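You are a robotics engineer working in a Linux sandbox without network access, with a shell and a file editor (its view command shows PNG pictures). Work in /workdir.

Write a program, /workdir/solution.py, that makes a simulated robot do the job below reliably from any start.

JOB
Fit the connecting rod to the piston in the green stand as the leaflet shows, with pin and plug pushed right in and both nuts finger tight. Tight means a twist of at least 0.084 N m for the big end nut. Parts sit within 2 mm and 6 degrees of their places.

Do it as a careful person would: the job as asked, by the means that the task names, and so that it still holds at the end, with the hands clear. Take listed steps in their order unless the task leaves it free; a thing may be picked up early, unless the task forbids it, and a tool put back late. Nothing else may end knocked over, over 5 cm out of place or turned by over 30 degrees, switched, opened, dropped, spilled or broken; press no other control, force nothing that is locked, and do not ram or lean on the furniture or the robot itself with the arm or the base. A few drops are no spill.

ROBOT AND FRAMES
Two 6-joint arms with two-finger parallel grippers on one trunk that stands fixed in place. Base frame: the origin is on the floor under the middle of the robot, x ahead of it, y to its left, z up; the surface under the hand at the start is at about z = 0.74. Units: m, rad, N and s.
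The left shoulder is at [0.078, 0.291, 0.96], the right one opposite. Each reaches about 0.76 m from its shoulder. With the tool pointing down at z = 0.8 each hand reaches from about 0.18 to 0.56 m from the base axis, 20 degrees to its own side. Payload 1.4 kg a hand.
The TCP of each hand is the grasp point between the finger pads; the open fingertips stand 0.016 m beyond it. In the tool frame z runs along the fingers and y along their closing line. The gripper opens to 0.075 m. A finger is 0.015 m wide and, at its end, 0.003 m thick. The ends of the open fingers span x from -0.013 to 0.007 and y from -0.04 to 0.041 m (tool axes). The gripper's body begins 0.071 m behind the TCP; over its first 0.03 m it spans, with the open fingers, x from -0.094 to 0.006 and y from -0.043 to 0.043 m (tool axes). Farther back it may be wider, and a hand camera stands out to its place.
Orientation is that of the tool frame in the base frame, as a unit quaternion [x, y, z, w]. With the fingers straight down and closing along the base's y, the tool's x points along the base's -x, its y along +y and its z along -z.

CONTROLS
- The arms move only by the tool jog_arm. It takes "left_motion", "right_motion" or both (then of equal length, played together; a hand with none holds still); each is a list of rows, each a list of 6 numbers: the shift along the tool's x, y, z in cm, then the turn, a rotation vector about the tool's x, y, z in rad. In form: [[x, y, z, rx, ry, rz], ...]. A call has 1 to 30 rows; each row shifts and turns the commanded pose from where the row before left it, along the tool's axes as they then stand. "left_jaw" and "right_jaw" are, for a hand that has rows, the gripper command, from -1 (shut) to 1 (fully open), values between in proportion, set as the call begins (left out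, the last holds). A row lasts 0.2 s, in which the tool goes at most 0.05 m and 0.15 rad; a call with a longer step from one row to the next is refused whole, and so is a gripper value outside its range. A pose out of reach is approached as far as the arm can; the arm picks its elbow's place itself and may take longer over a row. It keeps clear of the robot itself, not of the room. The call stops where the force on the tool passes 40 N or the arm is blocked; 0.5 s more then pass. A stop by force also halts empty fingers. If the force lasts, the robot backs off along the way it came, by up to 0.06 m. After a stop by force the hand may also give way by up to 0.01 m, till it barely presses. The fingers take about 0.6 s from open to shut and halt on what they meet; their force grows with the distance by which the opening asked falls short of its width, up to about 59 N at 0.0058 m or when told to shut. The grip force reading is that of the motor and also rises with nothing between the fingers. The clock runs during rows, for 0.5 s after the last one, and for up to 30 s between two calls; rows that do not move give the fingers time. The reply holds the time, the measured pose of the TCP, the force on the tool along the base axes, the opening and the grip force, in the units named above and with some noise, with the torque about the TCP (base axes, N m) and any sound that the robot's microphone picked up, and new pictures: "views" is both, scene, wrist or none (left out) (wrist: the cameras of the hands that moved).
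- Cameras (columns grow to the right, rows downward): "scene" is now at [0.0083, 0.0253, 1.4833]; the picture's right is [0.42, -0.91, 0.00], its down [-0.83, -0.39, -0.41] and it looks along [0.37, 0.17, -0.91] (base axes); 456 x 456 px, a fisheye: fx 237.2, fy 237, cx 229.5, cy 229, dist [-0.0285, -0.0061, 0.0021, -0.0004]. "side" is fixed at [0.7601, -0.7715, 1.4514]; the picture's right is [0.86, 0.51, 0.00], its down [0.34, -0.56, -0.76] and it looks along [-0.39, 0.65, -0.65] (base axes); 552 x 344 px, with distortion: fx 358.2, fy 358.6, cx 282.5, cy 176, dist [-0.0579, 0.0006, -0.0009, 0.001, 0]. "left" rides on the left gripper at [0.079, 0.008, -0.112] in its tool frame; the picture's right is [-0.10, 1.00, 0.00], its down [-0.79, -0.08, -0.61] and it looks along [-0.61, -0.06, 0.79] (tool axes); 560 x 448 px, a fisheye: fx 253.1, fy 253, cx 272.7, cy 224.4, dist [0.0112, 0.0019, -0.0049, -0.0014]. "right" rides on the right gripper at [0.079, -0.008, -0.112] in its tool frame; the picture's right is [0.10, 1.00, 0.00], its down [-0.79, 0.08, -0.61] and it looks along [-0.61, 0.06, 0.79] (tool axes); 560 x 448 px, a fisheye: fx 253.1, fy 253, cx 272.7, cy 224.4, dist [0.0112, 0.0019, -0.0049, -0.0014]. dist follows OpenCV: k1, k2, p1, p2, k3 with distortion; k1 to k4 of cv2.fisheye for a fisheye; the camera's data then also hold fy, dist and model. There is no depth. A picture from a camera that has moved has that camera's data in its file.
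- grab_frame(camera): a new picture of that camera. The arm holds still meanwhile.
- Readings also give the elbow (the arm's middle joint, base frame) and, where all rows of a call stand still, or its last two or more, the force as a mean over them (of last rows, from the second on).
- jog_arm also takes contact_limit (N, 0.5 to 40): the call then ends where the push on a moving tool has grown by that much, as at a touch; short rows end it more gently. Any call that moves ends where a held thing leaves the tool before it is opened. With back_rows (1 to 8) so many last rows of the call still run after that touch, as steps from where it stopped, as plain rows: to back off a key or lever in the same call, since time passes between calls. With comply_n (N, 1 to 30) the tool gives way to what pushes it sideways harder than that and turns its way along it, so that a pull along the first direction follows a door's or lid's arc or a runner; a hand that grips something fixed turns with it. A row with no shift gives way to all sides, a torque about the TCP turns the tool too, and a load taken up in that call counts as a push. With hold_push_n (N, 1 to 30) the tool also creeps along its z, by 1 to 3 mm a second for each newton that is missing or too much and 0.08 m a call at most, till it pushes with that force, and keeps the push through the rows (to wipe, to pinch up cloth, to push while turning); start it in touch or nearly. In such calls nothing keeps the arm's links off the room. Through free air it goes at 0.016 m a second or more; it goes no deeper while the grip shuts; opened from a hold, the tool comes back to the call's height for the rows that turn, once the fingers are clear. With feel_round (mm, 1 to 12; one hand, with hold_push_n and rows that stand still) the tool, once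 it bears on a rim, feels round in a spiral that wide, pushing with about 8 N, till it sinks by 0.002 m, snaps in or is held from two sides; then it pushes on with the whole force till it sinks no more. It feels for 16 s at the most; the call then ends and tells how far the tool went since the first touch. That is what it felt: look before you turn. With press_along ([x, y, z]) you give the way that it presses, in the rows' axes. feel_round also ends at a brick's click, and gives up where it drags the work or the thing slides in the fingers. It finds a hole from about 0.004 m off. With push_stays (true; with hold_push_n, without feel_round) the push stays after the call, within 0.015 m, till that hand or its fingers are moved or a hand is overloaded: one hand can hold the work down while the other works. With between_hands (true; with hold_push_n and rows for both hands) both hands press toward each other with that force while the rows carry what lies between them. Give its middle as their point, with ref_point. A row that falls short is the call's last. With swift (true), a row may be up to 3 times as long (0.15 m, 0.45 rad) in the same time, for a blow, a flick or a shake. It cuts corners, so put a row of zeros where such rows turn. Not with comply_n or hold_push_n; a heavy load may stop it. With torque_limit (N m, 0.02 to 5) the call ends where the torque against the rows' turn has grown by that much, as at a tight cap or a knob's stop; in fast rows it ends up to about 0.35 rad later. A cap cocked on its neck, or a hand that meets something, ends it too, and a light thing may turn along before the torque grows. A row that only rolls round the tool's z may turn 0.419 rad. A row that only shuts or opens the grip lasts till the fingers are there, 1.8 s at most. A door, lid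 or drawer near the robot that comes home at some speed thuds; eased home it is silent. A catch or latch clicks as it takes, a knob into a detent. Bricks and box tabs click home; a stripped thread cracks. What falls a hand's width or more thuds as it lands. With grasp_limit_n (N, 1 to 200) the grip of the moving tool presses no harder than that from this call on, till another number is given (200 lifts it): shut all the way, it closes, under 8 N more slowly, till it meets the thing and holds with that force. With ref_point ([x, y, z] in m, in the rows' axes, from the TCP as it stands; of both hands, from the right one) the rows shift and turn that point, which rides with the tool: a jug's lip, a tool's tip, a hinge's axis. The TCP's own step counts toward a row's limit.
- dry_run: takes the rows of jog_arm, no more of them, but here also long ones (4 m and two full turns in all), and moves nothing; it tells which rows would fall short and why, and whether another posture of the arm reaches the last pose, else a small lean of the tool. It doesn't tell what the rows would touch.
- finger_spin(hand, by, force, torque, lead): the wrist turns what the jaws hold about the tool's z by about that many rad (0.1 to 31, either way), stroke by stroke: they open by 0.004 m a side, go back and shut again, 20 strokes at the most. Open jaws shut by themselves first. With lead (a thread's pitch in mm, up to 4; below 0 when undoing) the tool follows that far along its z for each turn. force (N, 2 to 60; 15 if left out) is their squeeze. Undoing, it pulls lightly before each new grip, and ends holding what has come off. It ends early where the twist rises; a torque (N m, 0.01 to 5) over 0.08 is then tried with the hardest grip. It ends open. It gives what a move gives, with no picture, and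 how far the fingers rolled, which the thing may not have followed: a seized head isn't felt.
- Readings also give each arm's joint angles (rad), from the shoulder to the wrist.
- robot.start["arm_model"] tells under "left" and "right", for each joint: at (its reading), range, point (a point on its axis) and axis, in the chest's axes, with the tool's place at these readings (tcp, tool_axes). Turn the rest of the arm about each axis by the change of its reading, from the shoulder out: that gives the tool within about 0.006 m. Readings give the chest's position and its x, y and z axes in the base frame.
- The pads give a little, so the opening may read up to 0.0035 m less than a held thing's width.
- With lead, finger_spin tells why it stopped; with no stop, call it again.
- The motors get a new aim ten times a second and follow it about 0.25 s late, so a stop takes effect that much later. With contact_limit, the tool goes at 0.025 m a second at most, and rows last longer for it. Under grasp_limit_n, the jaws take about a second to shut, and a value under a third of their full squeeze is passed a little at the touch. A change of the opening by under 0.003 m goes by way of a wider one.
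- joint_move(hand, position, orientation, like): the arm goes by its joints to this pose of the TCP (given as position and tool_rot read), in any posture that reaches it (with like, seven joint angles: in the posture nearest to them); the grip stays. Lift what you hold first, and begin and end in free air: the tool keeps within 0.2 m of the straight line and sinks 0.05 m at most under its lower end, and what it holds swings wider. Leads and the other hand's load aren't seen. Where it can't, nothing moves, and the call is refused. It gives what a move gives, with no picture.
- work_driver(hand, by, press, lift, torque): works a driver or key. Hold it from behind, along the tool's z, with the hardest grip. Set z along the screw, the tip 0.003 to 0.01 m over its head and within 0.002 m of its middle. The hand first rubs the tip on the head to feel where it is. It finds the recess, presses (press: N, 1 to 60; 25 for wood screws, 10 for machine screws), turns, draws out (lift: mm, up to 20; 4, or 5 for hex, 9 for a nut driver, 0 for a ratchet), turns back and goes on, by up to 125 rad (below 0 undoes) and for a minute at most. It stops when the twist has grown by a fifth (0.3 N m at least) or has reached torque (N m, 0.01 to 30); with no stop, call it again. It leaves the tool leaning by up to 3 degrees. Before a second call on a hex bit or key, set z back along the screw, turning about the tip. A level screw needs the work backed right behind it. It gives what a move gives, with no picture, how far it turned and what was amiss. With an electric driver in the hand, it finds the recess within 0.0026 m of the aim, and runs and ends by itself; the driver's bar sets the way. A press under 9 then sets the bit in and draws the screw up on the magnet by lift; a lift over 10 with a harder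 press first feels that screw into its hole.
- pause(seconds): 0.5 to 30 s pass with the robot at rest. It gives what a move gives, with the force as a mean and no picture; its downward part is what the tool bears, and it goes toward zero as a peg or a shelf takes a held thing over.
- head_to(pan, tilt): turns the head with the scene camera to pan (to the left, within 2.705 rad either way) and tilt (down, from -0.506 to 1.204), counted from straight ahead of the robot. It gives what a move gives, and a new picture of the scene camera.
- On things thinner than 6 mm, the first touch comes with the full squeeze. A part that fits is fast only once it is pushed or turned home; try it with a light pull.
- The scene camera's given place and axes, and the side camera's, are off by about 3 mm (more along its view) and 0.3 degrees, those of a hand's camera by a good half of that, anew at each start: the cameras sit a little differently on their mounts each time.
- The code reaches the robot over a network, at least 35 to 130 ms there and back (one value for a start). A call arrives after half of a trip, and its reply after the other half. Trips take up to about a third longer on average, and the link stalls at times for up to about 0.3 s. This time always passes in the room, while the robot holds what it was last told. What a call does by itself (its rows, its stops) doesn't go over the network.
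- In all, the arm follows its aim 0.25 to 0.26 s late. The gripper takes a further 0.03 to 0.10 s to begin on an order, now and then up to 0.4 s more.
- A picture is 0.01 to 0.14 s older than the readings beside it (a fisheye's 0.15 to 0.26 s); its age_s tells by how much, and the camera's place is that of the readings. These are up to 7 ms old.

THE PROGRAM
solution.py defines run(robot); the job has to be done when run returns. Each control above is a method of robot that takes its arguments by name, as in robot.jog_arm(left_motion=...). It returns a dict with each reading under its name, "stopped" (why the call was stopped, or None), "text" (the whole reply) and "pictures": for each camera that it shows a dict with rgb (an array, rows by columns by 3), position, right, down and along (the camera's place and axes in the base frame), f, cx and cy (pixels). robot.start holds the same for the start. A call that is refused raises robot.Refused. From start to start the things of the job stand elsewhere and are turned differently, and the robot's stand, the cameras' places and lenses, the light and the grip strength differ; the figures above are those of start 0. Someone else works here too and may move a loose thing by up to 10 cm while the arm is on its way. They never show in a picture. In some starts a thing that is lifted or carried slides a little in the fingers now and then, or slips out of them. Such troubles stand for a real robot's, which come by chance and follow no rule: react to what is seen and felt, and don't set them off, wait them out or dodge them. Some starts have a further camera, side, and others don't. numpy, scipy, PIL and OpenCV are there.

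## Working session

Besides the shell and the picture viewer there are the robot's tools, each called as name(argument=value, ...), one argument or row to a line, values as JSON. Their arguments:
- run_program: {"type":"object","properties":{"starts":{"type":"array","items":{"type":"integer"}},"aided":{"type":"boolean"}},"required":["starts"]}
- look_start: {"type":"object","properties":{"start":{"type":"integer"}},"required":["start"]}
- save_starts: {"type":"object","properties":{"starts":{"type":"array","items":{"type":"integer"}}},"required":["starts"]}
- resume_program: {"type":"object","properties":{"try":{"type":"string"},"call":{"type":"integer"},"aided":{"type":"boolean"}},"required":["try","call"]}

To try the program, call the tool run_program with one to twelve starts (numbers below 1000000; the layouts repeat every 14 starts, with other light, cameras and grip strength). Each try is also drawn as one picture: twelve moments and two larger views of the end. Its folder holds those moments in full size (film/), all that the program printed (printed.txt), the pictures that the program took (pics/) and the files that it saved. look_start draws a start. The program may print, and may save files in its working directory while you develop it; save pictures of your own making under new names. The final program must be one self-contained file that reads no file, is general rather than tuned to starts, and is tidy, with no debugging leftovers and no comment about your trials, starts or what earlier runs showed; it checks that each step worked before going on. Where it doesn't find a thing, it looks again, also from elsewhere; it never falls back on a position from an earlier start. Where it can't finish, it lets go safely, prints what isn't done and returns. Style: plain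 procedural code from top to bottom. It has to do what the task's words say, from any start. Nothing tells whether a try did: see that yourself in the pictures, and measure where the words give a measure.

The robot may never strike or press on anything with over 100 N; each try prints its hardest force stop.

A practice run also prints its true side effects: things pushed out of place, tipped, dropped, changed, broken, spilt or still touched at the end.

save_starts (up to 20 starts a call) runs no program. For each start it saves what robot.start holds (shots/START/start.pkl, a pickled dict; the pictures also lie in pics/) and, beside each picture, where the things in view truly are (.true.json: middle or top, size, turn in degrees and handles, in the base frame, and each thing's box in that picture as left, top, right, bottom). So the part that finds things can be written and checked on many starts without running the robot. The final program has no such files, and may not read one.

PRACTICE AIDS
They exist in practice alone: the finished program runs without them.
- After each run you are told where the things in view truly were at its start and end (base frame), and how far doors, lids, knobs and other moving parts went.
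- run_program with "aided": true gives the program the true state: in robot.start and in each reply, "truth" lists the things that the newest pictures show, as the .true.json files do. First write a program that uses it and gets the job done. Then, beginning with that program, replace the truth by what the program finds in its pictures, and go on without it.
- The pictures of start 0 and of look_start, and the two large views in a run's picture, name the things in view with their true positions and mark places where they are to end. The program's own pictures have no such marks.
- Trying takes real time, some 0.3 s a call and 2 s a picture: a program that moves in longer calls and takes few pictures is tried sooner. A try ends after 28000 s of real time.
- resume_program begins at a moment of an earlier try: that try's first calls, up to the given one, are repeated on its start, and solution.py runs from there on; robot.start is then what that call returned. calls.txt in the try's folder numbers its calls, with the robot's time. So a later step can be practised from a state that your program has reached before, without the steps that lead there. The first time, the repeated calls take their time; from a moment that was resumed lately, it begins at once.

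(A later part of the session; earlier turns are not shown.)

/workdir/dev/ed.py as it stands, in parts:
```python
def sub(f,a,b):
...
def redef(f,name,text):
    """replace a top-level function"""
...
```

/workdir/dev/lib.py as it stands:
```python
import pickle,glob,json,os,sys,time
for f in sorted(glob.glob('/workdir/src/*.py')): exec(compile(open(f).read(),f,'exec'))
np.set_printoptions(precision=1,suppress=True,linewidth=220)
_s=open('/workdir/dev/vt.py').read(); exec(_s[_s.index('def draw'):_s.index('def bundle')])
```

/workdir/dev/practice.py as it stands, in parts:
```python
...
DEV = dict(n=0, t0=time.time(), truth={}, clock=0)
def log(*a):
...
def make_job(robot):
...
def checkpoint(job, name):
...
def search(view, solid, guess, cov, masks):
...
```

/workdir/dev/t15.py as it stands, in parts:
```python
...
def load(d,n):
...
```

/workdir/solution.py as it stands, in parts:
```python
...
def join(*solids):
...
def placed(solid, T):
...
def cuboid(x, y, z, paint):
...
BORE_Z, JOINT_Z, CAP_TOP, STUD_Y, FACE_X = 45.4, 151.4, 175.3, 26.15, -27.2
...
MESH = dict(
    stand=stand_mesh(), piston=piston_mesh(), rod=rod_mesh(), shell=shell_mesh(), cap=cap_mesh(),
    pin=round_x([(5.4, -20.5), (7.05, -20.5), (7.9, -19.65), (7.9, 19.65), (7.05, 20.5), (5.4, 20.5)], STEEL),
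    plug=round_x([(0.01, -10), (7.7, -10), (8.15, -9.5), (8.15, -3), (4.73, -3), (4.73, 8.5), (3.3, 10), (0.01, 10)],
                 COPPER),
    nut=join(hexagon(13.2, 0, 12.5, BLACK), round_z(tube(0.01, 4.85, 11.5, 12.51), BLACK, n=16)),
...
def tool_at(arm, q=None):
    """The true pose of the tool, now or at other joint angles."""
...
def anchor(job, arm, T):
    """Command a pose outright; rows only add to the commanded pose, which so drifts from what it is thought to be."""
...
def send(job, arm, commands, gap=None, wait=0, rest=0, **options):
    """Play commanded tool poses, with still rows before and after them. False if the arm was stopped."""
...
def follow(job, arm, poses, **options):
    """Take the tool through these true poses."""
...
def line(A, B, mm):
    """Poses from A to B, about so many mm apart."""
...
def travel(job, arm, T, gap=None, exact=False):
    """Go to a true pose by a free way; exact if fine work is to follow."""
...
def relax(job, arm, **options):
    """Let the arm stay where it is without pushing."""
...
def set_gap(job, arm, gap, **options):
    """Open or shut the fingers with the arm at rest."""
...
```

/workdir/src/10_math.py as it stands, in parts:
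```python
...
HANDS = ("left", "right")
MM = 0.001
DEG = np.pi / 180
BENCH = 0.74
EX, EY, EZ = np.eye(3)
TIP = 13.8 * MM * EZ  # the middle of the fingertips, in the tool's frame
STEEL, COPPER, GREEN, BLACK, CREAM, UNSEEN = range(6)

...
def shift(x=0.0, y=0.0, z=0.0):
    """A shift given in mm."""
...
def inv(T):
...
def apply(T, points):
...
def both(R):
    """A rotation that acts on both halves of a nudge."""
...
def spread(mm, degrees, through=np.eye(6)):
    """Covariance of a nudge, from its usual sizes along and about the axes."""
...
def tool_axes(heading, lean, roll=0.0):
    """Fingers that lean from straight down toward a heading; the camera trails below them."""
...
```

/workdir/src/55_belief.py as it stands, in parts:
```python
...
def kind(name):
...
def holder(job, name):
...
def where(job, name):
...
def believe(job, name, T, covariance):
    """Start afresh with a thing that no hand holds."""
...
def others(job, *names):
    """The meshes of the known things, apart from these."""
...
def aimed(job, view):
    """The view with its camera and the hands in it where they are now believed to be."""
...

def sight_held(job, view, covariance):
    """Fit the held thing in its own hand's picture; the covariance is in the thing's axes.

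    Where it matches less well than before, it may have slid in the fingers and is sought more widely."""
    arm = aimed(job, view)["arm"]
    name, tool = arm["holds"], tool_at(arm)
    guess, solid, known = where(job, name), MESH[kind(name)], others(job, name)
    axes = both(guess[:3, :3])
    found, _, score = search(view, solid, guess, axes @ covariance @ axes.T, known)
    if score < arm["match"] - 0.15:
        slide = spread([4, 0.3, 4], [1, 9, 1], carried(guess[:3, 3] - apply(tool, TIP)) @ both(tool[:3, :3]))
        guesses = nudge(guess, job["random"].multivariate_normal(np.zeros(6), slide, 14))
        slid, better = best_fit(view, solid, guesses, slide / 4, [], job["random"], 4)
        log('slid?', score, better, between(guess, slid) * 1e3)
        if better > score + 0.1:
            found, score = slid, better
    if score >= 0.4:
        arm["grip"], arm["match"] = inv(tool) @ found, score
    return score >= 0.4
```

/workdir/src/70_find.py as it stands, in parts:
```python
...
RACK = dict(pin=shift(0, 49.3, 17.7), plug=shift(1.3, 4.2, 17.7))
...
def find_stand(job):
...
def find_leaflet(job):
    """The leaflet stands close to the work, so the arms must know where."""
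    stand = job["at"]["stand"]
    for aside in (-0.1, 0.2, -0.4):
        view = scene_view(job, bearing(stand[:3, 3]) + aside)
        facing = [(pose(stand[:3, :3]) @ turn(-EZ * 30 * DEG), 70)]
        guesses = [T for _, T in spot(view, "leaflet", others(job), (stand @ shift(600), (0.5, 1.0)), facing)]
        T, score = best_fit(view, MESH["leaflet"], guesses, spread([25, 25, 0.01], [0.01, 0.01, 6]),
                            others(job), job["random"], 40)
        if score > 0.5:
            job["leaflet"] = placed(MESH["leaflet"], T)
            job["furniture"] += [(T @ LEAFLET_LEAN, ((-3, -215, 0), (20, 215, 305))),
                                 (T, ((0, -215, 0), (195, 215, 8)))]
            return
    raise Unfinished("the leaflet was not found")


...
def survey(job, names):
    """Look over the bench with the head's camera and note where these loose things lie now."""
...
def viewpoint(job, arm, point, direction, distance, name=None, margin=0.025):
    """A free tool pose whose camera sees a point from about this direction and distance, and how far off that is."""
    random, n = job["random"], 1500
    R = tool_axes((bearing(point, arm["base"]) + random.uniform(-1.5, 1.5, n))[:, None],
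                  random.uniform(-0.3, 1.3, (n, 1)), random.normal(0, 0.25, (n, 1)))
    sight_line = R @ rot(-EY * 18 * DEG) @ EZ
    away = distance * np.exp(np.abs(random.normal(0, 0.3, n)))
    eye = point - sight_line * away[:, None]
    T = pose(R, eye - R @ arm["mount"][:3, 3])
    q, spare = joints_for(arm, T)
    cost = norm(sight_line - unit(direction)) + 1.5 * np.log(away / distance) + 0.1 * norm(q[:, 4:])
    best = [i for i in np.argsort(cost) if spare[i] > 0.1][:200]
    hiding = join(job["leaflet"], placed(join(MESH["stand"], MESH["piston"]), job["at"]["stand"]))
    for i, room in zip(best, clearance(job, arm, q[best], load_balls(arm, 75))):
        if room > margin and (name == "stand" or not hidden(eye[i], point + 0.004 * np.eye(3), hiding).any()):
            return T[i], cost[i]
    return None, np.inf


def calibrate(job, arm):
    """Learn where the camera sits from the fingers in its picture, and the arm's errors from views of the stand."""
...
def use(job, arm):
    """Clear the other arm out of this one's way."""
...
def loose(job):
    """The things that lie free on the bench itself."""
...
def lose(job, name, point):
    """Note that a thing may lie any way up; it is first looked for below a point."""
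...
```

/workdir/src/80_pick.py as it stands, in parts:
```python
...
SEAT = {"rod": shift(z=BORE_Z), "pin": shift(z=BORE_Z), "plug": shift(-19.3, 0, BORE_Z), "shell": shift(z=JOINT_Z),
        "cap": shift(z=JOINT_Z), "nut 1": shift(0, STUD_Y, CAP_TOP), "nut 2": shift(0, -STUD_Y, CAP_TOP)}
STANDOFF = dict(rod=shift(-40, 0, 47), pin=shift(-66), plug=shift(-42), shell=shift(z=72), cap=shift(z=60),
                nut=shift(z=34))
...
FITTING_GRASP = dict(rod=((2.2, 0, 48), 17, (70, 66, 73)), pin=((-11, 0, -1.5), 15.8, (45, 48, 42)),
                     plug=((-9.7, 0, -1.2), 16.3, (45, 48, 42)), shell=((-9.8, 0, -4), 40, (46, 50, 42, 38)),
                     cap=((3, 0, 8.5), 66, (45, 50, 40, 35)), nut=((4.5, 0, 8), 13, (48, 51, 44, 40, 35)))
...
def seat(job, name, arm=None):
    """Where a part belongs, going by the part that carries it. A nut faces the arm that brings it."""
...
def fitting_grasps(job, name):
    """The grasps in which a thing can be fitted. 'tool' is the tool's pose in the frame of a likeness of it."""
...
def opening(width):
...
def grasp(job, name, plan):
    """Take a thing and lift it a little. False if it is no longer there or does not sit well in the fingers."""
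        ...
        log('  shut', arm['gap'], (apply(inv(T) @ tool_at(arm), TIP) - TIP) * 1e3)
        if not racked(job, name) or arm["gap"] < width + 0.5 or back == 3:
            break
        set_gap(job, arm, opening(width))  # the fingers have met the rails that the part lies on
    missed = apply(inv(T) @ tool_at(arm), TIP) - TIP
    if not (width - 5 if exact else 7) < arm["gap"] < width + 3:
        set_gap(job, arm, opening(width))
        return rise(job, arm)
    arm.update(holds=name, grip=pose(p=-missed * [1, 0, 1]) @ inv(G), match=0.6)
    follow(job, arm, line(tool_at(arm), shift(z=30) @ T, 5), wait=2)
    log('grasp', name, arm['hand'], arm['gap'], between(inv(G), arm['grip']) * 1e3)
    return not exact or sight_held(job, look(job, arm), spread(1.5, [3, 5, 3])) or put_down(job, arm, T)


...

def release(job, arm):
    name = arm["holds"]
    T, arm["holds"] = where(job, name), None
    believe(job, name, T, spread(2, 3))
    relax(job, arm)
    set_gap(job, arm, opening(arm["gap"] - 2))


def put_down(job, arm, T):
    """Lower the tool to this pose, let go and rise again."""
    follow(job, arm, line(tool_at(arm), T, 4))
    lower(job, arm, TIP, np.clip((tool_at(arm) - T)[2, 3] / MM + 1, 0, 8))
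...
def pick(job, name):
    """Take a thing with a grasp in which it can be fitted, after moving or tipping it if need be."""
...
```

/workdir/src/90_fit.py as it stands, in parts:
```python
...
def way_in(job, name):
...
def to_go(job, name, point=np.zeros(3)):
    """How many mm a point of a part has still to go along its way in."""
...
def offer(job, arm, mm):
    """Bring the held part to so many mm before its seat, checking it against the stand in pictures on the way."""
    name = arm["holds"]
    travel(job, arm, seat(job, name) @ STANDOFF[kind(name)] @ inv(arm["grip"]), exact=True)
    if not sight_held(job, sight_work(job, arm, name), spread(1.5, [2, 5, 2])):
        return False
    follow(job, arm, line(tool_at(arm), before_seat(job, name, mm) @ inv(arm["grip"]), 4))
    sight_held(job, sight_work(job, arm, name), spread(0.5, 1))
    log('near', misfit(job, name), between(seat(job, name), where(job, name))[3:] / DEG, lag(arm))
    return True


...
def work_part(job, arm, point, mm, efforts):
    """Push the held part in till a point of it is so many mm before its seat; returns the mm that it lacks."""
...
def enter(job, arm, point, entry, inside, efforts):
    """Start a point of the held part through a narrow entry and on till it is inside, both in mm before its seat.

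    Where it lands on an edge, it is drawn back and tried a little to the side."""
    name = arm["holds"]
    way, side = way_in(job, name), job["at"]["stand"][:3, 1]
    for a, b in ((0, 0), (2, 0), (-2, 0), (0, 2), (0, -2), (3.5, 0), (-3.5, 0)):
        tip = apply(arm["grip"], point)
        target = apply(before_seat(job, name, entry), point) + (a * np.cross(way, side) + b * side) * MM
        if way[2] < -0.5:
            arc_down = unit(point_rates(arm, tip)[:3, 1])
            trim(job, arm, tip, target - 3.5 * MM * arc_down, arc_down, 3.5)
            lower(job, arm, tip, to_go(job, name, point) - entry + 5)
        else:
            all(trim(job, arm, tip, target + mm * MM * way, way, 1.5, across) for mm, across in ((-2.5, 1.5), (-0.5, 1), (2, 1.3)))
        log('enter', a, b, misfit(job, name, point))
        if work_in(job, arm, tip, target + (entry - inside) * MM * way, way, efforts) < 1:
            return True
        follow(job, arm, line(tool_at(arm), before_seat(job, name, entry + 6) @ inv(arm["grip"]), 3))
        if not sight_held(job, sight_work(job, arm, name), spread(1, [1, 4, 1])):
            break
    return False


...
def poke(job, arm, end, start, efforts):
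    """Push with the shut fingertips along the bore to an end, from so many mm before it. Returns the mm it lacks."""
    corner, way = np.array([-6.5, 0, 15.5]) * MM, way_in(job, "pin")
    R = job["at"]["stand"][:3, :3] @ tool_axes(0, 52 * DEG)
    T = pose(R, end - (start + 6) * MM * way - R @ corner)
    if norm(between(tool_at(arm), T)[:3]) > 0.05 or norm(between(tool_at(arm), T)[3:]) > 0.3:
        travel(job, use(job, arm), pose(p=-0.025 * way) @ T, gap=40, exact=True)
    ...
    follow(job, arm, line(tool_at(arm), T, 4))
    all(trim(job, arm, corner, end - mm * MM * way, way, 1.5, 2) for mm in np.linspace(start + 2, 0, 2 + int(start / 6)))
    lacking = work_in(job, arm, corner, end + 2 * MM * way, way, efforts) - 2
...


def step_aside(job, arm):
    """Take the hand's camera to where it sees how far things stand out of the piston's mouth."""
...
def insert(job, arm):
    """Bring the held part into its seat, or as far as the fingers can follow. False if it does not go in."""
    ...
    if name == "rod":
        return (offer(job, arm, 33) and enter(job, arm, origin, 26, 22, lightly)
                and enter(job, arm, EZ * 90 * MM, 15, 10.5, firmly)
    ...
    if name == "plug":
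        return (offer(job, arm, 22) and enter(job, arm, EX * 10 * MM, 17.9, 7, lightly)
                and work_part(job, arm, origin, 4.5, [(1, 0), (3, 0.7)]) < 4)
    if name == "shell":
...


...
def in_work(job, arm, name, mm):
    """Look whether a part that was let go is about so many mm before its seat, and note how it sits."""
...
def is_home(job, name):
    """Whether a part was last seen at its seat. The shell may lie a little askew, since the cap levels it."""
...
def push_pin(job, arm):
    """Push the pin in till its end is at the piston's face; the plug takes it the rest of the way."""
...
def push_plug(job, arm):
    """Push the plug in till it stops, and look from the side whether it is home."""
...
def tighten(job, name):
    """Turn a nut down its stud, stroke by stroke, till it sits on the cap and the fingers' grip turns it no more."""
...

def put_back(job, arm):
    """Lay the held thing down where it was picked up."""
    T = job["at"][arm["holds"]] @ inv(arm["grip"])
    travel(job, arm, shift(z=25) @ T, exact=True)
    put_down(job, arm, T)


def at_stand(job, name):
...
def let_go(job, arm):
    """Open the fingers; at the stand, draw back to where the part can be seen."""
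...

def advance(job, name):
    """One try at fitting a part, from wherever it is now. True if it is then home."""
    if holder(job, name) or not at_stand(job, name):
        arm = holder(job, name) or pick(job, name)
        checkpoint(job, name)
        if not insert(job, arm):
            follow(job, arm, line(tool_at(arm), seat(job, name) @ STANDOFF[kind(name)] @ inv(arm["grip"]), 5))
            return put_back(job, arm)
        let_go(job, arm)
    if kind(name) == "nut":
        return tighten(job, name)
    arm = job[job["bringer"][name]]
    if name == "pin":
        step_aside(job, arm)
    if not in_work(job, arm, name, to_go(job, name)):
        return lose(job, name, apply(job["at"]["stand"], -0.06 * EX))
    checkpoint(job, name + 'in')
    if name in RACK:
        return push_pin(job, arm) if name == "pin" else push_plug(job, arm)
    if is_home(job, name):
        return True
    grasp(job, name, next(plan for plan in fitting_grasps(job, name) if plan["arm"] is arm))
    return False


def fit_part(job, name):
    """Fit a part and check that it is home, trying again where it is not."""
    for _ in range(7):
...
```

```bash
cd /workdir; awk '($1>=451 && $1<=459) || ($1>=592 && $1<=600)' runs/030_start18/trace.txt | cut -c1-130; grep -v "fit \[\|mount\|trim True\|  back\|survey\|NOTE" runs/030_start18/log.txt | cut -c1-110 | sed -n '/^\[401/,$p' | grep "^\[" | awk '{printf "%s %s %s %s %.2f; ", $1,$4,$5,$6,$7}' | cut -c1-2500; python3 - <<'E'
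import pickle,glob,numpy as np
for n in (453,594):
    f=[x for x in sorted(glob.glob('/workdir/runs/030_start18/p0*.pkl')) if int(x[-8:-4])<=n][-1]
    P=pickle.load(open(f,'rb')); print(f,P['job']['left']['q'].round(2), P['job']['left']['read'][:3,3],P['job']['left']['limits'].round(2).T)
E
python3 dev/pv.py 030_start18 371 373 376 387 394 401 names=plug zoom=plug m=60 size=480x400 cols=3 >/dev/null
```

```text
452 j24 l tip -215.7 408.5 152.3 | dq 716 -1271 1391 -136 247 -1218 | e 6 -4 2 8 -0 7 | g 74.9 0 | F 0 1 1
454 j30 l tip -244.0 406.6 153.1 | dq 174 -136 81 44 6 7 | e -1624 1556 -1852 -840 -42 -228 | g 74.9 0 | F 0 2 0
455 j0 l tip -217.1 407.7 153.3 | dq -174 118 -75 -39 -7 -6 | e 1 -0 0 1 2 -1 | g 74.9 0 | F 0 -0 0
456 j30 l tip -246.1 404.8 154.5 | dq 177 -164 87 48 8 8 | e -1626 1599 -1864 -849 -43 -230 | g 74.9 0 | F 1 2 1
457 j0 l tip -219.9 405.9 155.6 | dq -176 120 -74 -40 -6 -6 | e 2 -1 -0 -0 2 -0 | g 74.9 0 | F 1 -0 -0
458 j30 l tip 5.1 -260.3 270.0 | dq -1629 1312 -1756 -845 -78 -154 | e 4 275 -103 9 34 -73 | g 74.9 0 | F -4 1 -2
459 j10 l tip -1.3 -259.6 82.4 | dq 5 318 -69 5 36 -78 | e 1 -16 -36 4 1 2 | g 74.9 0 | F 5 -1 -1
593 j20 l tip -205.7 394.9 153.0 | dq 384 -1069 1224 -34 152 -982 | e 4 5 -9 12 -2 3 | g 74.9 0 | F -0 -0 -1
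595 j30 l tip -242.1 397.5 165.2 | dq 132 -185 78 86 -6 -7 | e -1290 1413 -1420 -1330 77 -205 | g 74.9 0 | F 0 1 -0
596 j0 l tip -213.9 392.1 159.7 | dq -135 107 -56 -59 5 -6 | e -1 1 -1 -1 1 -0 | g 74.9 0 | F -0 1 0
597 j30 l tip -241.4 397.4 166.4 | dq 135 -132 58 59 -3 6 | e -1290 1436 -1422 -1330 76 -205 | g 74.9 0 | F 0 3 1
598 j0 l tip -212.9 392.2 161.5 | dq -133 108 -57 -59 5 -6 | e -3 1 -0 -0 0 -1 | g 74.9 0 | F -1 0 -0
599 j30 l tip -241.0 397.6 167.3 | dq 133 -125 57 60 -5 5 | e -1290 1452 -1423 -1331 76 -205 | g 74.9 0 | F -0 1 0
600 j0 l tip -212.4 392.4 162.7 | dq -134 110 -57 -59 4 -5 | e -2 -2 1 -0 1 -2 | g 74.9 0 | F 1 1 0
[401 recognise plug 2 0.67; [403 recognise plug 1 0.33; [409 recognise plug 2 0.03; [411 recognise plug 2 0.00; [413 recognise plug 1 0.00; [416 recognise plug 2 0.45; [419 recognise plug 1 0.00; [422 recognise plug 2 0.00; [425 recognise plug 1 0.00; [428 recognise plug 2 0.00; [431 recognise plug 1 0.00; [433 recognise plug 1 0.00; [436 recognise plug 1 0.00; [440 recognise plug 2 0.00; [443 recognise plug 1 0.00; [447 recognise plug 1 0.00; [451 recognise plug 1 0.00; [453 recognise plug 1 0.00; [460 recognise plug 1 0.00; [464 recognise plug 1 0.00; [464 Traceback (most recent 0.00; [468 recognise block 1 0.97; [473 recognise block 1 0.81; [478 recognise plug 2 0.00; [485 recognise plug 2 0.17; [492 recognise plug 2 0.00; [498 recognise plug 2 0.18; [500 recognise plug 2 0.46; [502 recognise plug 1 0.61; [502 plan plug left 2.90; [509 recognise plug 2 0.35; [516 recognise plug 2 0.35; [523 recognise plug 2 0.79; [525 recognise plug 1 0.69; [525 plan plug left 3.50; [532 recognise plug 2 0.42; [538 recognise plug 2 0.37; [544 recognise plug 2 0.42; [551 recognise plug 2 0.32; [553 recognise plug 2 0.29; [556 recognise plug 1 0.00; [558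 recognise plug 2 0.39; [560 recognise plug 1 0.00; [563 recognise plug 2 0.00; [566 recognise plug 1 0.00; [568 recognise plug 2 0.00; [571 recognise plug 1 0.00; [573 recognise plug 1 0.00; [576 recognise plug 1 0.00; [580 recognise plug 2 0.18; [584 recognise plug 1 0.00; [588 recognise plug 1 0.00; [592 recognise plug 1 0.00; [594 recognise plug 1 0.00; [600 Traceback (most recent 0.00; [603 recognise plug 1 0.00; [610 recognise plug 1 0.00; [617 recognise plug 1 0.00; [624 recognise plug 1 0.00; [626 recognise plug 1 0.00; [631 recognise plug 1 0.00; [635 recognise plug 2 0.00; [637 recognise plug 1 0.00; [640 recognise plug 1 0.00; [644 recognise plug 2 0.41; [648 recognise plug 2 0.19; [651 recognise plug 2 0.00; [653 recognise plug 1 0.00; [656 recognise plug 2 0.45; [658 recognise plug 2 0.45; [661 recognise plug 1 0.00; [663 recognise plug 1 0.00; [665 recognise plug 1 0.00; [667 recognise plug 1 0.00; [669 recognise plug 1 0.00; [675 Traceback (most recent 0.00; [681 Traceback (most recent 0.00; [683 recognise plug 1 0.00; [692 Traceback (most recent 0.00; [692 Traceback (most recent 0.00; 
/workdir/runs/030_start18/p0453.pkl [ 1.33 -0.25  2.15  1.42  0.02 -0.33] [0.1035 0.4018 0.9065] [[-3.02 -1.54  0.2  -1.3  -1.54 -2.06]
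 [ 2.58  2.06  2.81  1.78  1.54  2.06]]
/workdir/runs/030_start18/p0594.pkl [ 1.02 -0.12  2.08  1.44 -0.03 -0.16] [0.1221 0.3996 0.907 ] [[-3.02 -1.54  0.2  -1.3  -1.54 -2.06]
 [ 2.58  2.06  2.81  1.78  1.54  2.06]]
```

View /workdir/v/a.png

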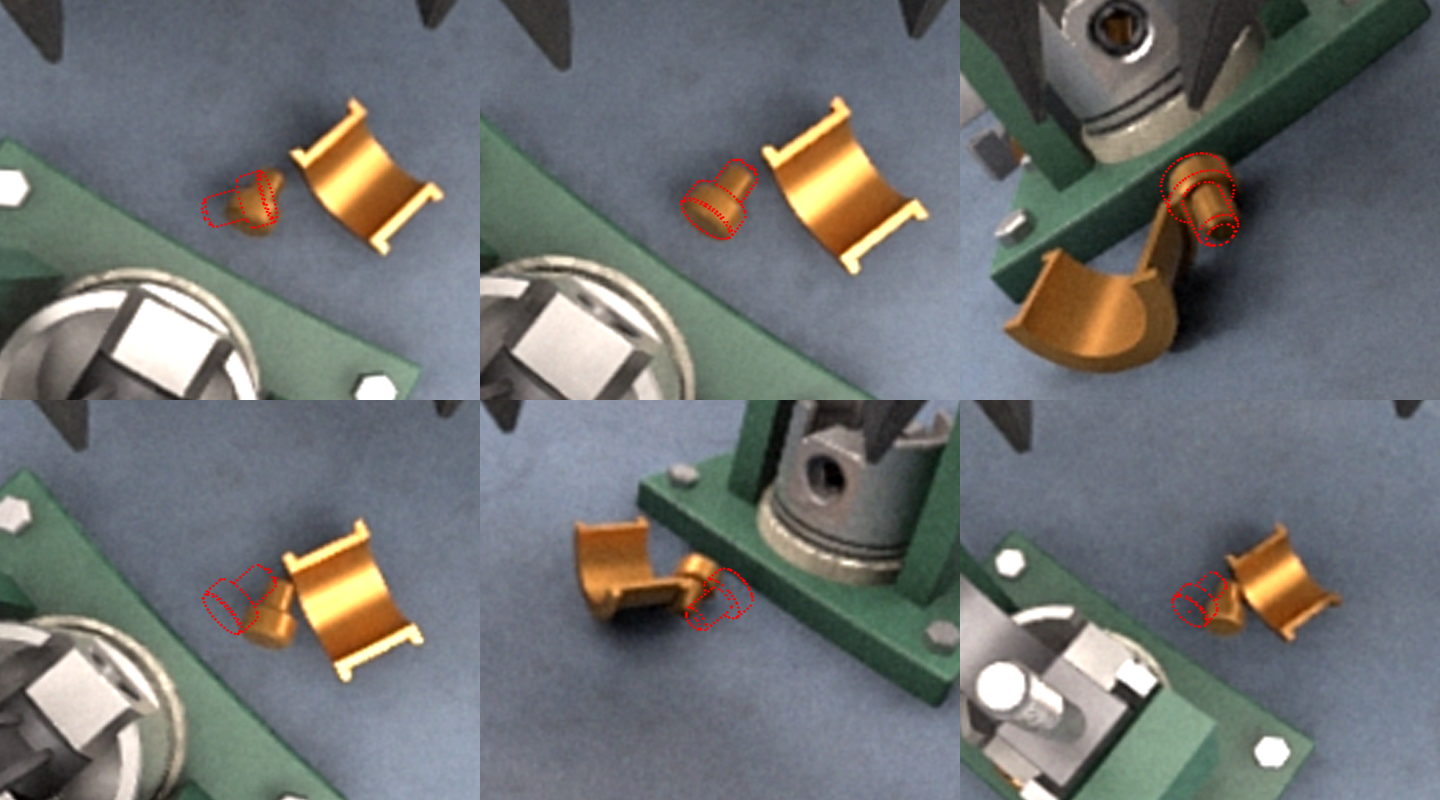

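```bash
cd /workdir; cp -r src old/src_030; cat > /tmp/e.py <<'E'
exec(open('dev/ed.py').read())
redef('src/55_belief.py','sight_held','''
def sight_held(job, view, covariance):
    """Fit the held thing in its own hand's picture, to learn how it sits or has slid. The covariance is in its axes."""
    arm = aimed(job, view)["arm"]
    name = arm["holds"]
    guess = where(job, name)
    axes = both(guess[:3, :3])
    found, _, score = search(view, MESH[kind(name)], guess, axes @ covariance @ axes.T, others(job, name))
    if score >= 0.4:
        arm["grip"] = inv(tool_at(arm)) @ found
    return score >= 0.4
''')
sub('src/80_pick.py','plug=((-9.7, 0, -1.2), 16.3, (45, 48, 42))','plug=((-11.5, 0, -1.9), 16.3, (45, 42, 48))')
sub('src/80_pick.py',' @ inv(G), match=0.6)',' @ inv(G), taken=tool_at(arm))')
redef('src/80_pick.py','release','''
def release(job, arm, pushing=False):
    """Open the fingers, as a rule after taking the strain off the arm."""
    name = arm["holds"]
    T, arm["holds"] = where(job, name), None
    believe(job, name, T, spread(2, 3))
    relax(job, arm) if not pushing else send(job, arm, [], gap=opening(arm["gap"] - 9), rest=3)
    set_gap(job, arm, opening(arm["gap"] - 2))
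''')
redef('src/80_pick.py','release','''
def release(job, arm):
    """Take the strain off the arm and open the fingers. The plug is let go under the push, or it would slide out."""
    name, gap = arm["holds"], opening(arm["gap"] - 2)
    T, arm["holds"] = where(job, name), None
    believe(job, name, T, spread(2, 3))
    if name == "plug" and T[2, 3] > BENCH + 0.04:
        send(job, arm, [], gap=21, rest=4)
    relax(job, arm)
    set_gap(job, arm, gap)
''')
f='src/90_fit.py'
sub(f,'spread(1.5, [2, 5, 2])','spread([1.5, 0.3, 1.5], [1.5, 5, 1.5])')
sub(f,'spread(0.5, 1))','spread([0.5, 0.2, 0.5], 1))')
sub(f,'spread(1, [1, 4, 1])','spread([1, 0.2, 1], [1, 4, 1])')
sub(f,'enter(job, arm, origin, 26, 22, lightly)','enter(job, arm, origin, 26, 21, lightly[:2])')
sub(f,'''        return (offer(job, arm, 22) and enter(job, arm, EX * 10 * MM, 17.9, 7, lightly)
                and work_part(job, arm, origin, 4.5, [(1, 0), (3, 0.7)]) < 4)''','''        fingers_at_face = apply(SEAT[name] @ inv(arm["grip"]), CORNER)[0] / MM - FACE_X
        return (offer(job, arm, 22) and enter(job, arm, EX * 10 * MM, 19, 14, lightly)
                and enter(job, arm, EX * 10 * MM, 11.2, 7, lightly[:2] + [(1.5, 0.7)])
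                and work_part(job, arm, origin, fingers_at_face - 0.5, [(1, 0), (3, 0), (3, 0.7)]) < 2)''')
sub(f,'''    corner, way = np.array([-6.5, 0, 15.5]) * MM, way_in(job, "pin")
    R = job["at"]["stand"][:3, :3] @ tool_axes(0, 52 * DEG)
''','''    way, R = way_in(job, "pin"), job["at"]["stand"][:3, :3] @ tool_axes(0, 52 * DEG)
''')
s=open(f).read().replace('R @ corner','R @ CORNER').replace('arm, corner,','arm, CORNER,'); open(f,'w').write(s)
sub('src/10_math.py','STEEL, COPPER,','CORNER = np.array([-6.5, 0, 15.5]) * MM  # their corner that leads when the tool leans\nSTEEL, COPPER,')
redef(f,'put_back','''
def put_back(job, arm):
    """Lay the held thing down where it was picked up."""
    travel(job, arm, shift(z=25) @ arm["taken"], exact=True)
    put_down(job, arm, arm["taken"])
''')
redef(f,'advance','''
def advance(job, name):
    """One try at fitting a part, from wherever it is now. True if it is then home."""
    if holder(job, name) or not at_stand(job, name):
        arm = holder(job, name) or pick(job, name)
        checkpoint(job, name)
        if not insert(job, arm):
            follow(job, arm, line(tool_at(arm), seat(job, name) @ STANDOFF[kind(name)] @ inv(arm["grip"]), 5))
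            return put_back(job, arm)
        let_go(job, arm)
    if kind(name) == "nut":
        return tighten(job, name)
    arm = job[job["bringer"][name]]
    if name == "pin":
        if to_go(job, name) < 36:  # it went deep enough in the fingers for the bore to bear it
            return push_pin(job, arm)
        step_aside(job, arm)
    if not in_work(job, arm, name, to_go(job, name)):
        return lose(job, name, apply(job["at"]["stand"], -0.06 * EX))
    checkpoint(job, name + 'in')
    if name in RACK:
        return push_pin(job, arm) if name == "pin" else push_plug(job, arm)
    if is_home(job, name):
        return True
    grasp(job, name, next(plan for plan in fitting_grasps(job, name) if plan["arm"] is arm))
    return False
''')
f='src/70_find.py'
sub(f,'job["leaflet"] = placed(MESH["leaflet"], T)','job["leaflet"] = placed(join(MESH["leaflet"], cuboid((-12, 200), (-222, 222), (0, 3), UNSEEN)), T)')
sub(f,'if spare[i] > 0.1][:200]','if spare[i] > 0.1 and T[i, 0, 3] > 0.22][:200]')
E
python3 /tmp/e.py; cat > dev/x8.py <<'E'
@guarded
def run(robot):
    job = make_job(robot); DEV['limit'] = 1100
    for hand in HANDS:
        anchor(job, job[hand], job[hand]["read"])
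    find_stand(job); find_leaflet(job); survey(job, loose(job))
    for hand in HANDS:
        calibrate(job, use(job, job[hand]))
    checkpoint(job, 'cal')
    for name in ('rod', 'pin', 'plug'):
        fit_part(job, name)
E
cat > dev/lg.sh <<'E'
#!/bin/bash
# lg.sh DIR FROM TO : compact log
sed -n "/$2/,/$3/p" /workdir/runs/$1/log.txt | grep -v "fit \[\|mount\|trim True\|  back\|survey\|recognise\|CHECKPOINT [a-z 12]*in$\|^  \|^$" | cut -d' ' -f1,4- | sed -E 's/lag \[.*//; s/([0-9]\.[0-9])[0-9]+/\1/g; s/  +/ /g; s/ 0\. 0\. 0\. \]/]/' | cut -c1-${W:-120} | awk '{printf "%s%s", $0, (/ work | shut | stroke / ? " ;" : "\n")}' | sed -E 's/\[[0-9]* (work|stroke)//g'
E
chmod +x dev/lg.sh; dev/build.sh dev/practice.py dev/x8.py; python3 dev/names.py solution.py
```

```text
2069 solution.py
unused ['force', 'os', 'restore', 'run']
```

run_program(
  starts=[18,17,12,21,2,8,9,10],
  aided=true,
)

```text
start 18: the program ran to its end; ended at 340 s after 185 calls; force stops 0; side effects: none; picture: runs/033_start18/film.png
truly, at the start (base frame, m): connecting rod middle [0.368, 0.232, 0.749], turned -36.0 degrees; gudgeon pin middle [0.422, 0.086, 0.758], turned -33.0 degrees; pin plug middle [0.461, 0.062, 0.758], turned -33.0 degrees; bearing shell middle [0.482, 0.218, 0.75], turned 20.0 degrees; rod cap middle [0.572, 0.408, 0.752], turned -13.0 degrees; big end nut middle [0.719, 0.22, 0.746], turned 84.0 degrees; big end nut middle [0.683, 0.078, 0.746], turned -76.0 degrees; engine piston middle [0.544, 0.262, 0.781], turned -45.0 degrees; pin block middle [0.464, 0.059, 0.747], turned -33.0 degrees
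truly, at the end (base frame, m): connecting rod middle [0.545, 0.261, 0.852], turned 136.0 degrees; gudgeon pin middle [0.545, 0.262, 0.786], turned -42.0 degrees; pin plug middle [0.532, 0.248, 0.786], turned -43.0 degrees; bearing shell middle [0.482, 0.218, 0.75], turned 20.0 degrees; rod cap middle [0.572, 0.408, 0.752], turned -13.0 degrees; big end nut middle [0.719, 0.22, 0.746], turned 84.0 degrees; big end nut middle [0.683, 0.078, 0.746], turned -76.0 degrees; engine piston middle [0.545, 0.262, 0.781], turned -42.0 degrees; pin block middle [0.464, 0.059, 0.747], turned -33.0 degrees

start 17: the program ran to its end; ended at 362 s after 197 calls; force stops 0; side effects: none; picture: runs/033_start17/film.png
truly, at the start (base frame, m): connecting rod middle [0.7, -0.204, 0.749], turned -167.0 degrees; gudgeon pin middle [0.424, -0.385, 0.758], turned -151.0 degrees; pin plug middle [0.385, -0.408, 0.758], turned -151.0 degrees; bearing shell middle [0.489, -0.236, 0.75], turned 116.0 degrees; rod cap middle [0.523, -0.075, 0.752], turned -8.0 degrees; big end nut middle [0.576, -0.457, 0.746], turned -133.0 degrees; big end nut middle [0.506, -0.475, 0.746], turned 134.0 degrees; pin block middle [0.381, -0.409, 0.747], turned -151.0 degrees; leaflet middle [0.482, -0.719, 0.873], turned -131.0 degrees
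truly, at the end (base frame, m): connecting rod middle [0.545, -0.332, 0.852], turned 44.0 degrees; gudgeon pin middle [0.545, -0.333, 0.786], turned -138.0 degrees; pin plug middle [0.532, -0.318, 0.786], turned -137.0 degrees; bearing shell middle [0.489, -0.236, 0.75], turned 116.0 degrees; rod cap middle [0.523, -0.075, 0.752], turned -8.0 degrees; big end nut middle [0.576, -0.457, 0.746], turned -133.0 degrees; big end nut middle [0.506, -0.475, 0.746], turned 134.0 degrees; engine piston middle [0.545, -0.332, 0.781], turned -138.0 degrees; pin block middle [0.38, -0.41, 0.747], turned -151.0 degrees; leaflet middle [0.482, -0.719, 0.873], turned -131.0 degrees

start 12: the program ran to its end; ended at 399 s after 212 calls; force stops 0; side effects: none; picture: runs/033_start12/film.png
truly, at the start (base frame, m): connecting rod middle [0.551, 0.184, 0.749], turned -114.0 degrees; gudgeon pin middle [0.533, -0.217, 0.758], turned -107.0 degrees; pin plug middle [0.521, -0.261, 0.758], turned -107.0 degrees; bearing shell middle [0.415, -0.068, 0.75], turned -116.0 degrees; rod cap middle [0.404, 0.123, 0.752], turned 48.0 degrees; big end nut middle [0.56, -0.156, 0.746], turned 80.0 degrees; big end nut middle [0.598, -0.167, 0.746], turned 117.0 degrees; pin block middle [0.519, -0.265, 0.747], turned -107.0 degrees; engine piston middle [0.57, 0.0, 0.781], turned -90.0 degrees; leaflet middle [0.767, -0.306, 0.873], turned -83.0 degrees
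truly, at the end (base frame, m): connecting rod middle [0.57, 0.0, 0.852], turned 89.0 degrees; gudgeon pin middle [0.571, 0.0, 0.786], turned -92.0 degrees; pin plug middle [0.551, 0.001, 0.786], turned -92.0 degrees; bearing shell middle [0.415, -0.068, 0.75], turned -116.0 degrees; rod cap middle [0.404, 0.123, 0.752], turned 48.0 degrees; big end nut middle [0.56, -0.156, 0.746], turned 80.0 degrees; big end nut middle [0.598, -0.167, 0.746], turned 117.0 degrees; engine piston middle [0.57, 0.0, 0.781], turned -92.0 degrees; pin block middle [0.519, -0.264, 0.747], turned -107.0 degrees; leaflet middle [0.767, -0.306, 0.873], turned -83.0 degrees

start 21: the program ran to its end; ended at 422 s after 218 calls; force stops 0; side effects: none; picture: runs/033_start21/film.png
truly, at the start (base frame, m): connecting rod middle [0.487, 0.26, 0.749], turned -97.0 degrees; gudgeon pin middle [0.457, -0.018, 0.758], turned -60.0 degrees; pin plug middle [0.481, -0.056, 0.758], turned -60.0 degrees; bearing shell middle [0.523, 0.087, 0.75], turned 61.0 degrees; rod cap middle [0.437, 0.156, 0.752], turned -84.0 degrees; big end nut middle [0.608, 0.025, 0.746], turned 167.0 degrees; big end nut middle [0.669, -0.094, 0.746], turned 72.0 degrees; pin block middle [0.482, -0.061, 0.747], turned -60.0 degrees; engine piston middle [0.62, 0.15, 0.781], turned -90.0 degrees
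truly, at the end (base frame, m): connecting rod middle [0.62, 0.15, 0.852], turned 90.0 degrees; gudgeon pin middle [0.621, 0.15, 0.786], turned -90.0 degrees; pin plug middle [0.601, 0.15, 0.786], turned -90.0 degrees; bearing shell middle [0.523, 0.087, 0.75], turned 61.0 degrees; rod cap middle [0.437, 0.156, 0.752], turned -84.0 degrees; big end nut middle [0.608, 0.025, 0.746], turned 167.0 degrees; big end nut middle [0.669, -0.094, 0.746], turned 72.0 degrees; engine piston middle [0.621, 0.15, 0.781], turned -90.0 degrees; pin block middle [0.482, -0.061, 0.747], turned -60.0 degrees; leaflet middle [0.835, -0.108, 0.873], turned -89.0 degrees

start 2: the program ran to its end; ended at 396 s after 218 calls; force stops 0; side effects: none; picture: runs/033_start2/film.png
truly, at the start (base frame, m): connecting rod middle [0.411, 0.254, 0.749], turned -76.0 degrees; gudgeon pin middle [0.365, -0.002, 0.758], turned -65.0 degrees; pin plug middle [0.385, -0.043, 0.758], turned -65.0 degrees; bearing shell middle [0.309, 0.02, 0.75], turned -62.0 degrees; rod cap middle [0.493, 0.14, 0.752], turned 133.0 degrees; big end nut middle [0.551, -0.01, 0.746], turned -55.0 degrees; big end nut middle [0.621, -0.073, 0.746], turned 149.0 degrees; pin block middle [0.386, -0.047, 0.747], turned -65.0 degrees; engine piston middle [0.57, 0.1, 0.781], turned -90.0 degrees
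truly, at the end (base frame, m): connecting rod middle [0.57, 0.1, 0.852], turned 90.0 degrees; gudgeon pin middle [0.571, 0.1, 0.786], turned -90.0 degrees; pin plug middle [0.552, 0.1, 0.786], turned -90.0 degrees; bearing shell middle [0.309, 0.02, 0.75], turned -62.0 degrees; rod cap middle [0.493, 0.14, 0.752], turned 133.0 degrees; big end nut middle [0.551, -0.01, 0.746], turned -55.0 degrees; big end nut middle [0.621, -0.073, 0.746], turned 149.0 degrees; engine piston middle [0.571, 0.1, 0.781], turned -90.0 degrees; pin block middle [0.386, -0.047, 0.747], turned -65.0 degrees; leaflet middle [0.791, -0.142, 0.873], turned -91.0 degrees

start 8: the program ran to its end; ended at 467 s after 233 calls; force stops 0; side effects: none; picture: runs/033_start8/film.png
truly, at the start (base frame, m): connecting rod middle [0.507, 0.19, 0.749], turned -105.0 degrees; gudgeon pin middle [0.447, -0.136, 0.758], turned -128.0 degrees; pin plug middle [0.42, -0.173, 0.758], turned -128.0 degrees; bearing shell middle [0.503, -0.012, 0.75], turned -164.0 degrees; rod cap middle [0.404, -0.006, 0.752], turned -28.0 degrees; big end nut middle [0.568, -0.135, 0.746], turned 93.0 degrees; big end nut middle [0.546, -0.205, 0.746], turned -139.0 degrees; engine piston middle [0.57, 0.0, 0.781], turned -90.0 degrees; pin block middle [0.417, -0.175, 0.747], turned -128.0 degrees
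truly, at the end (base frame, m): connecting rod middle [0.57, 0.0, 0.852], turned 91.0 degrees; gudgeon pin middle [0.571, 0.0, 0.786], turned -88.0 degrees; pin plug middle [0.551, -0.001, 0.786], turned -89.0 degrees; bearing shell middle [0.503, -0.012, 0.75], turned -164.0 degrees; rod cap middle [0.404, -0.006, 0.752], turned -28.0 degrees; big end nut middle [0.568, -0.135, 0.746], turned 93.0 degrees; big end nut middle [0.546, -0.205, 0.746], turned -139.0 degrees; engine piston middle [0.57, 0.0, 0.781], turned -87.0 degrees; pin block middle [0.417, -0.177, 0.747], turned -128.0 degrees; leaflet middle [0.761, -0.208, 0.873], turned -98.0 degrees
Trying again: the rod slipped out of the fingers.

start 9: the program ran to its end; ended at 701 s after 395 calls; force stops 0; side effects: none; picture: runs/033_start9/film.png
truly, at the start (base frame, m): connecting rod middle [0.668, 0.229, 0.749], turned -100.0 degrees; gudgeon pin middle [0.347, -0.01, 0.758], turned -74.0 degrees; pin plug middle [0.361, -0.053, 0.758], turned -74.0 degrees; bearing shell middle [0.484, -0.006, 0.75], turned -88.0 degrees; rod cap middle [0.454, 0.188, 0.752], turned -21.0 degrees; big end nut middle [0.523, -0.089, 0.746], turned -86.0 degrees; big end nut middle [0.521, -0.161, 0.746], turned -56.0 degrees; pin block middle [0.361, -0.058, 0.747], turned -74.0 degrees; engine piston middle [0.57, 0.1, 0.781], turned -90.0 degrees
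truly, at the end (base frame, m): connecting rod middle [0.57, 0.1, 0.852], turned 90.0 degrees; gudgeon pin middle [0.571, 0.1, 0.786], turned -90.0 degrees; pin plug middle [0.551, 0.1, 0.786], turned -89.0 degrees; bearing shell middle [0.484, -0.006, 0.75], turned -88.0 degrees; rod cap middle [0.454, 0.188, 0.752], turned -21.0 degrees; big end nut middle [0.523, -0.089, 0.746], turned -86.0 degrees; big end nut middle [0.521, -0.161, 0.746], turned -56.0 degrees; engine piston middle [0.57, 0.1, 0.781], turned -90.0 degrees; pin block middle [0.362, -0.06, 0.747], turned -74.0 degrees; leaflet middle [0.76, -0.164, 0.873], turned -88.0 degrees

start 10: the program ran to its end; ended at 381 s after 209 calls; force stops 0; side effects: none; picture: runs/033_start10/film.png
truly, at the start (base frame, m): connecting rod middle [0.459, 0.091, 0.749], turned -107.0 degrees; gudgeon pin middle [0.407, -0.115, 0.758], turned -79.0 degrees; pin plug middle [0.418, -0.159, 0.758], turned -79.0 degrees; bearing shell middle [0.539, -0.11, 0.75], turned -47.0 degrees; rod cap middle [0.54, 0.319, 0.752], turned -155.0 degrees; big end nut middle [0.62, -0.187, 0.746], turned 132.0 degrees; big end nut middle [0.556, -0.237, 0.746], turned -108.0 degrees; pin block middle [0.417, -0.163, 0.747], turned -79.0 degrees; engine piston middle [0.62, -0.05, 0.781], turned -90.0 degrees
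truly, at the end (base frame, m): connecting rod middle [0.62, -0.05, 0.852], turned 90.0 degrees; gudgeon pin middle [0.621, -0.05, 0.786], turned -90.0 degrees; pin plug middle [0.601, -0.05, 0.786], turned -91.0 degrees; bearing shell middle [0.546, -0.04, 0.75], turned -47.0 degrees; rod cap middle [0.54, 0.319, 0.752], turned -155.0 degrees; big end nut middle [0.62, -0.187, 0.746], turned 132.0 degrees; big end nut middle [0.556, -0.237, 0.746], turned -108.0 degrees; engine piston middle [0.621, -0.05, 0.781], turned -90.0 degrees; pin block middle [0.418, -0.164, 0.747], turned -79.0 degrees; leaflet middle [0.814, -0.388, 0.873], turned -77.0 degrees
```

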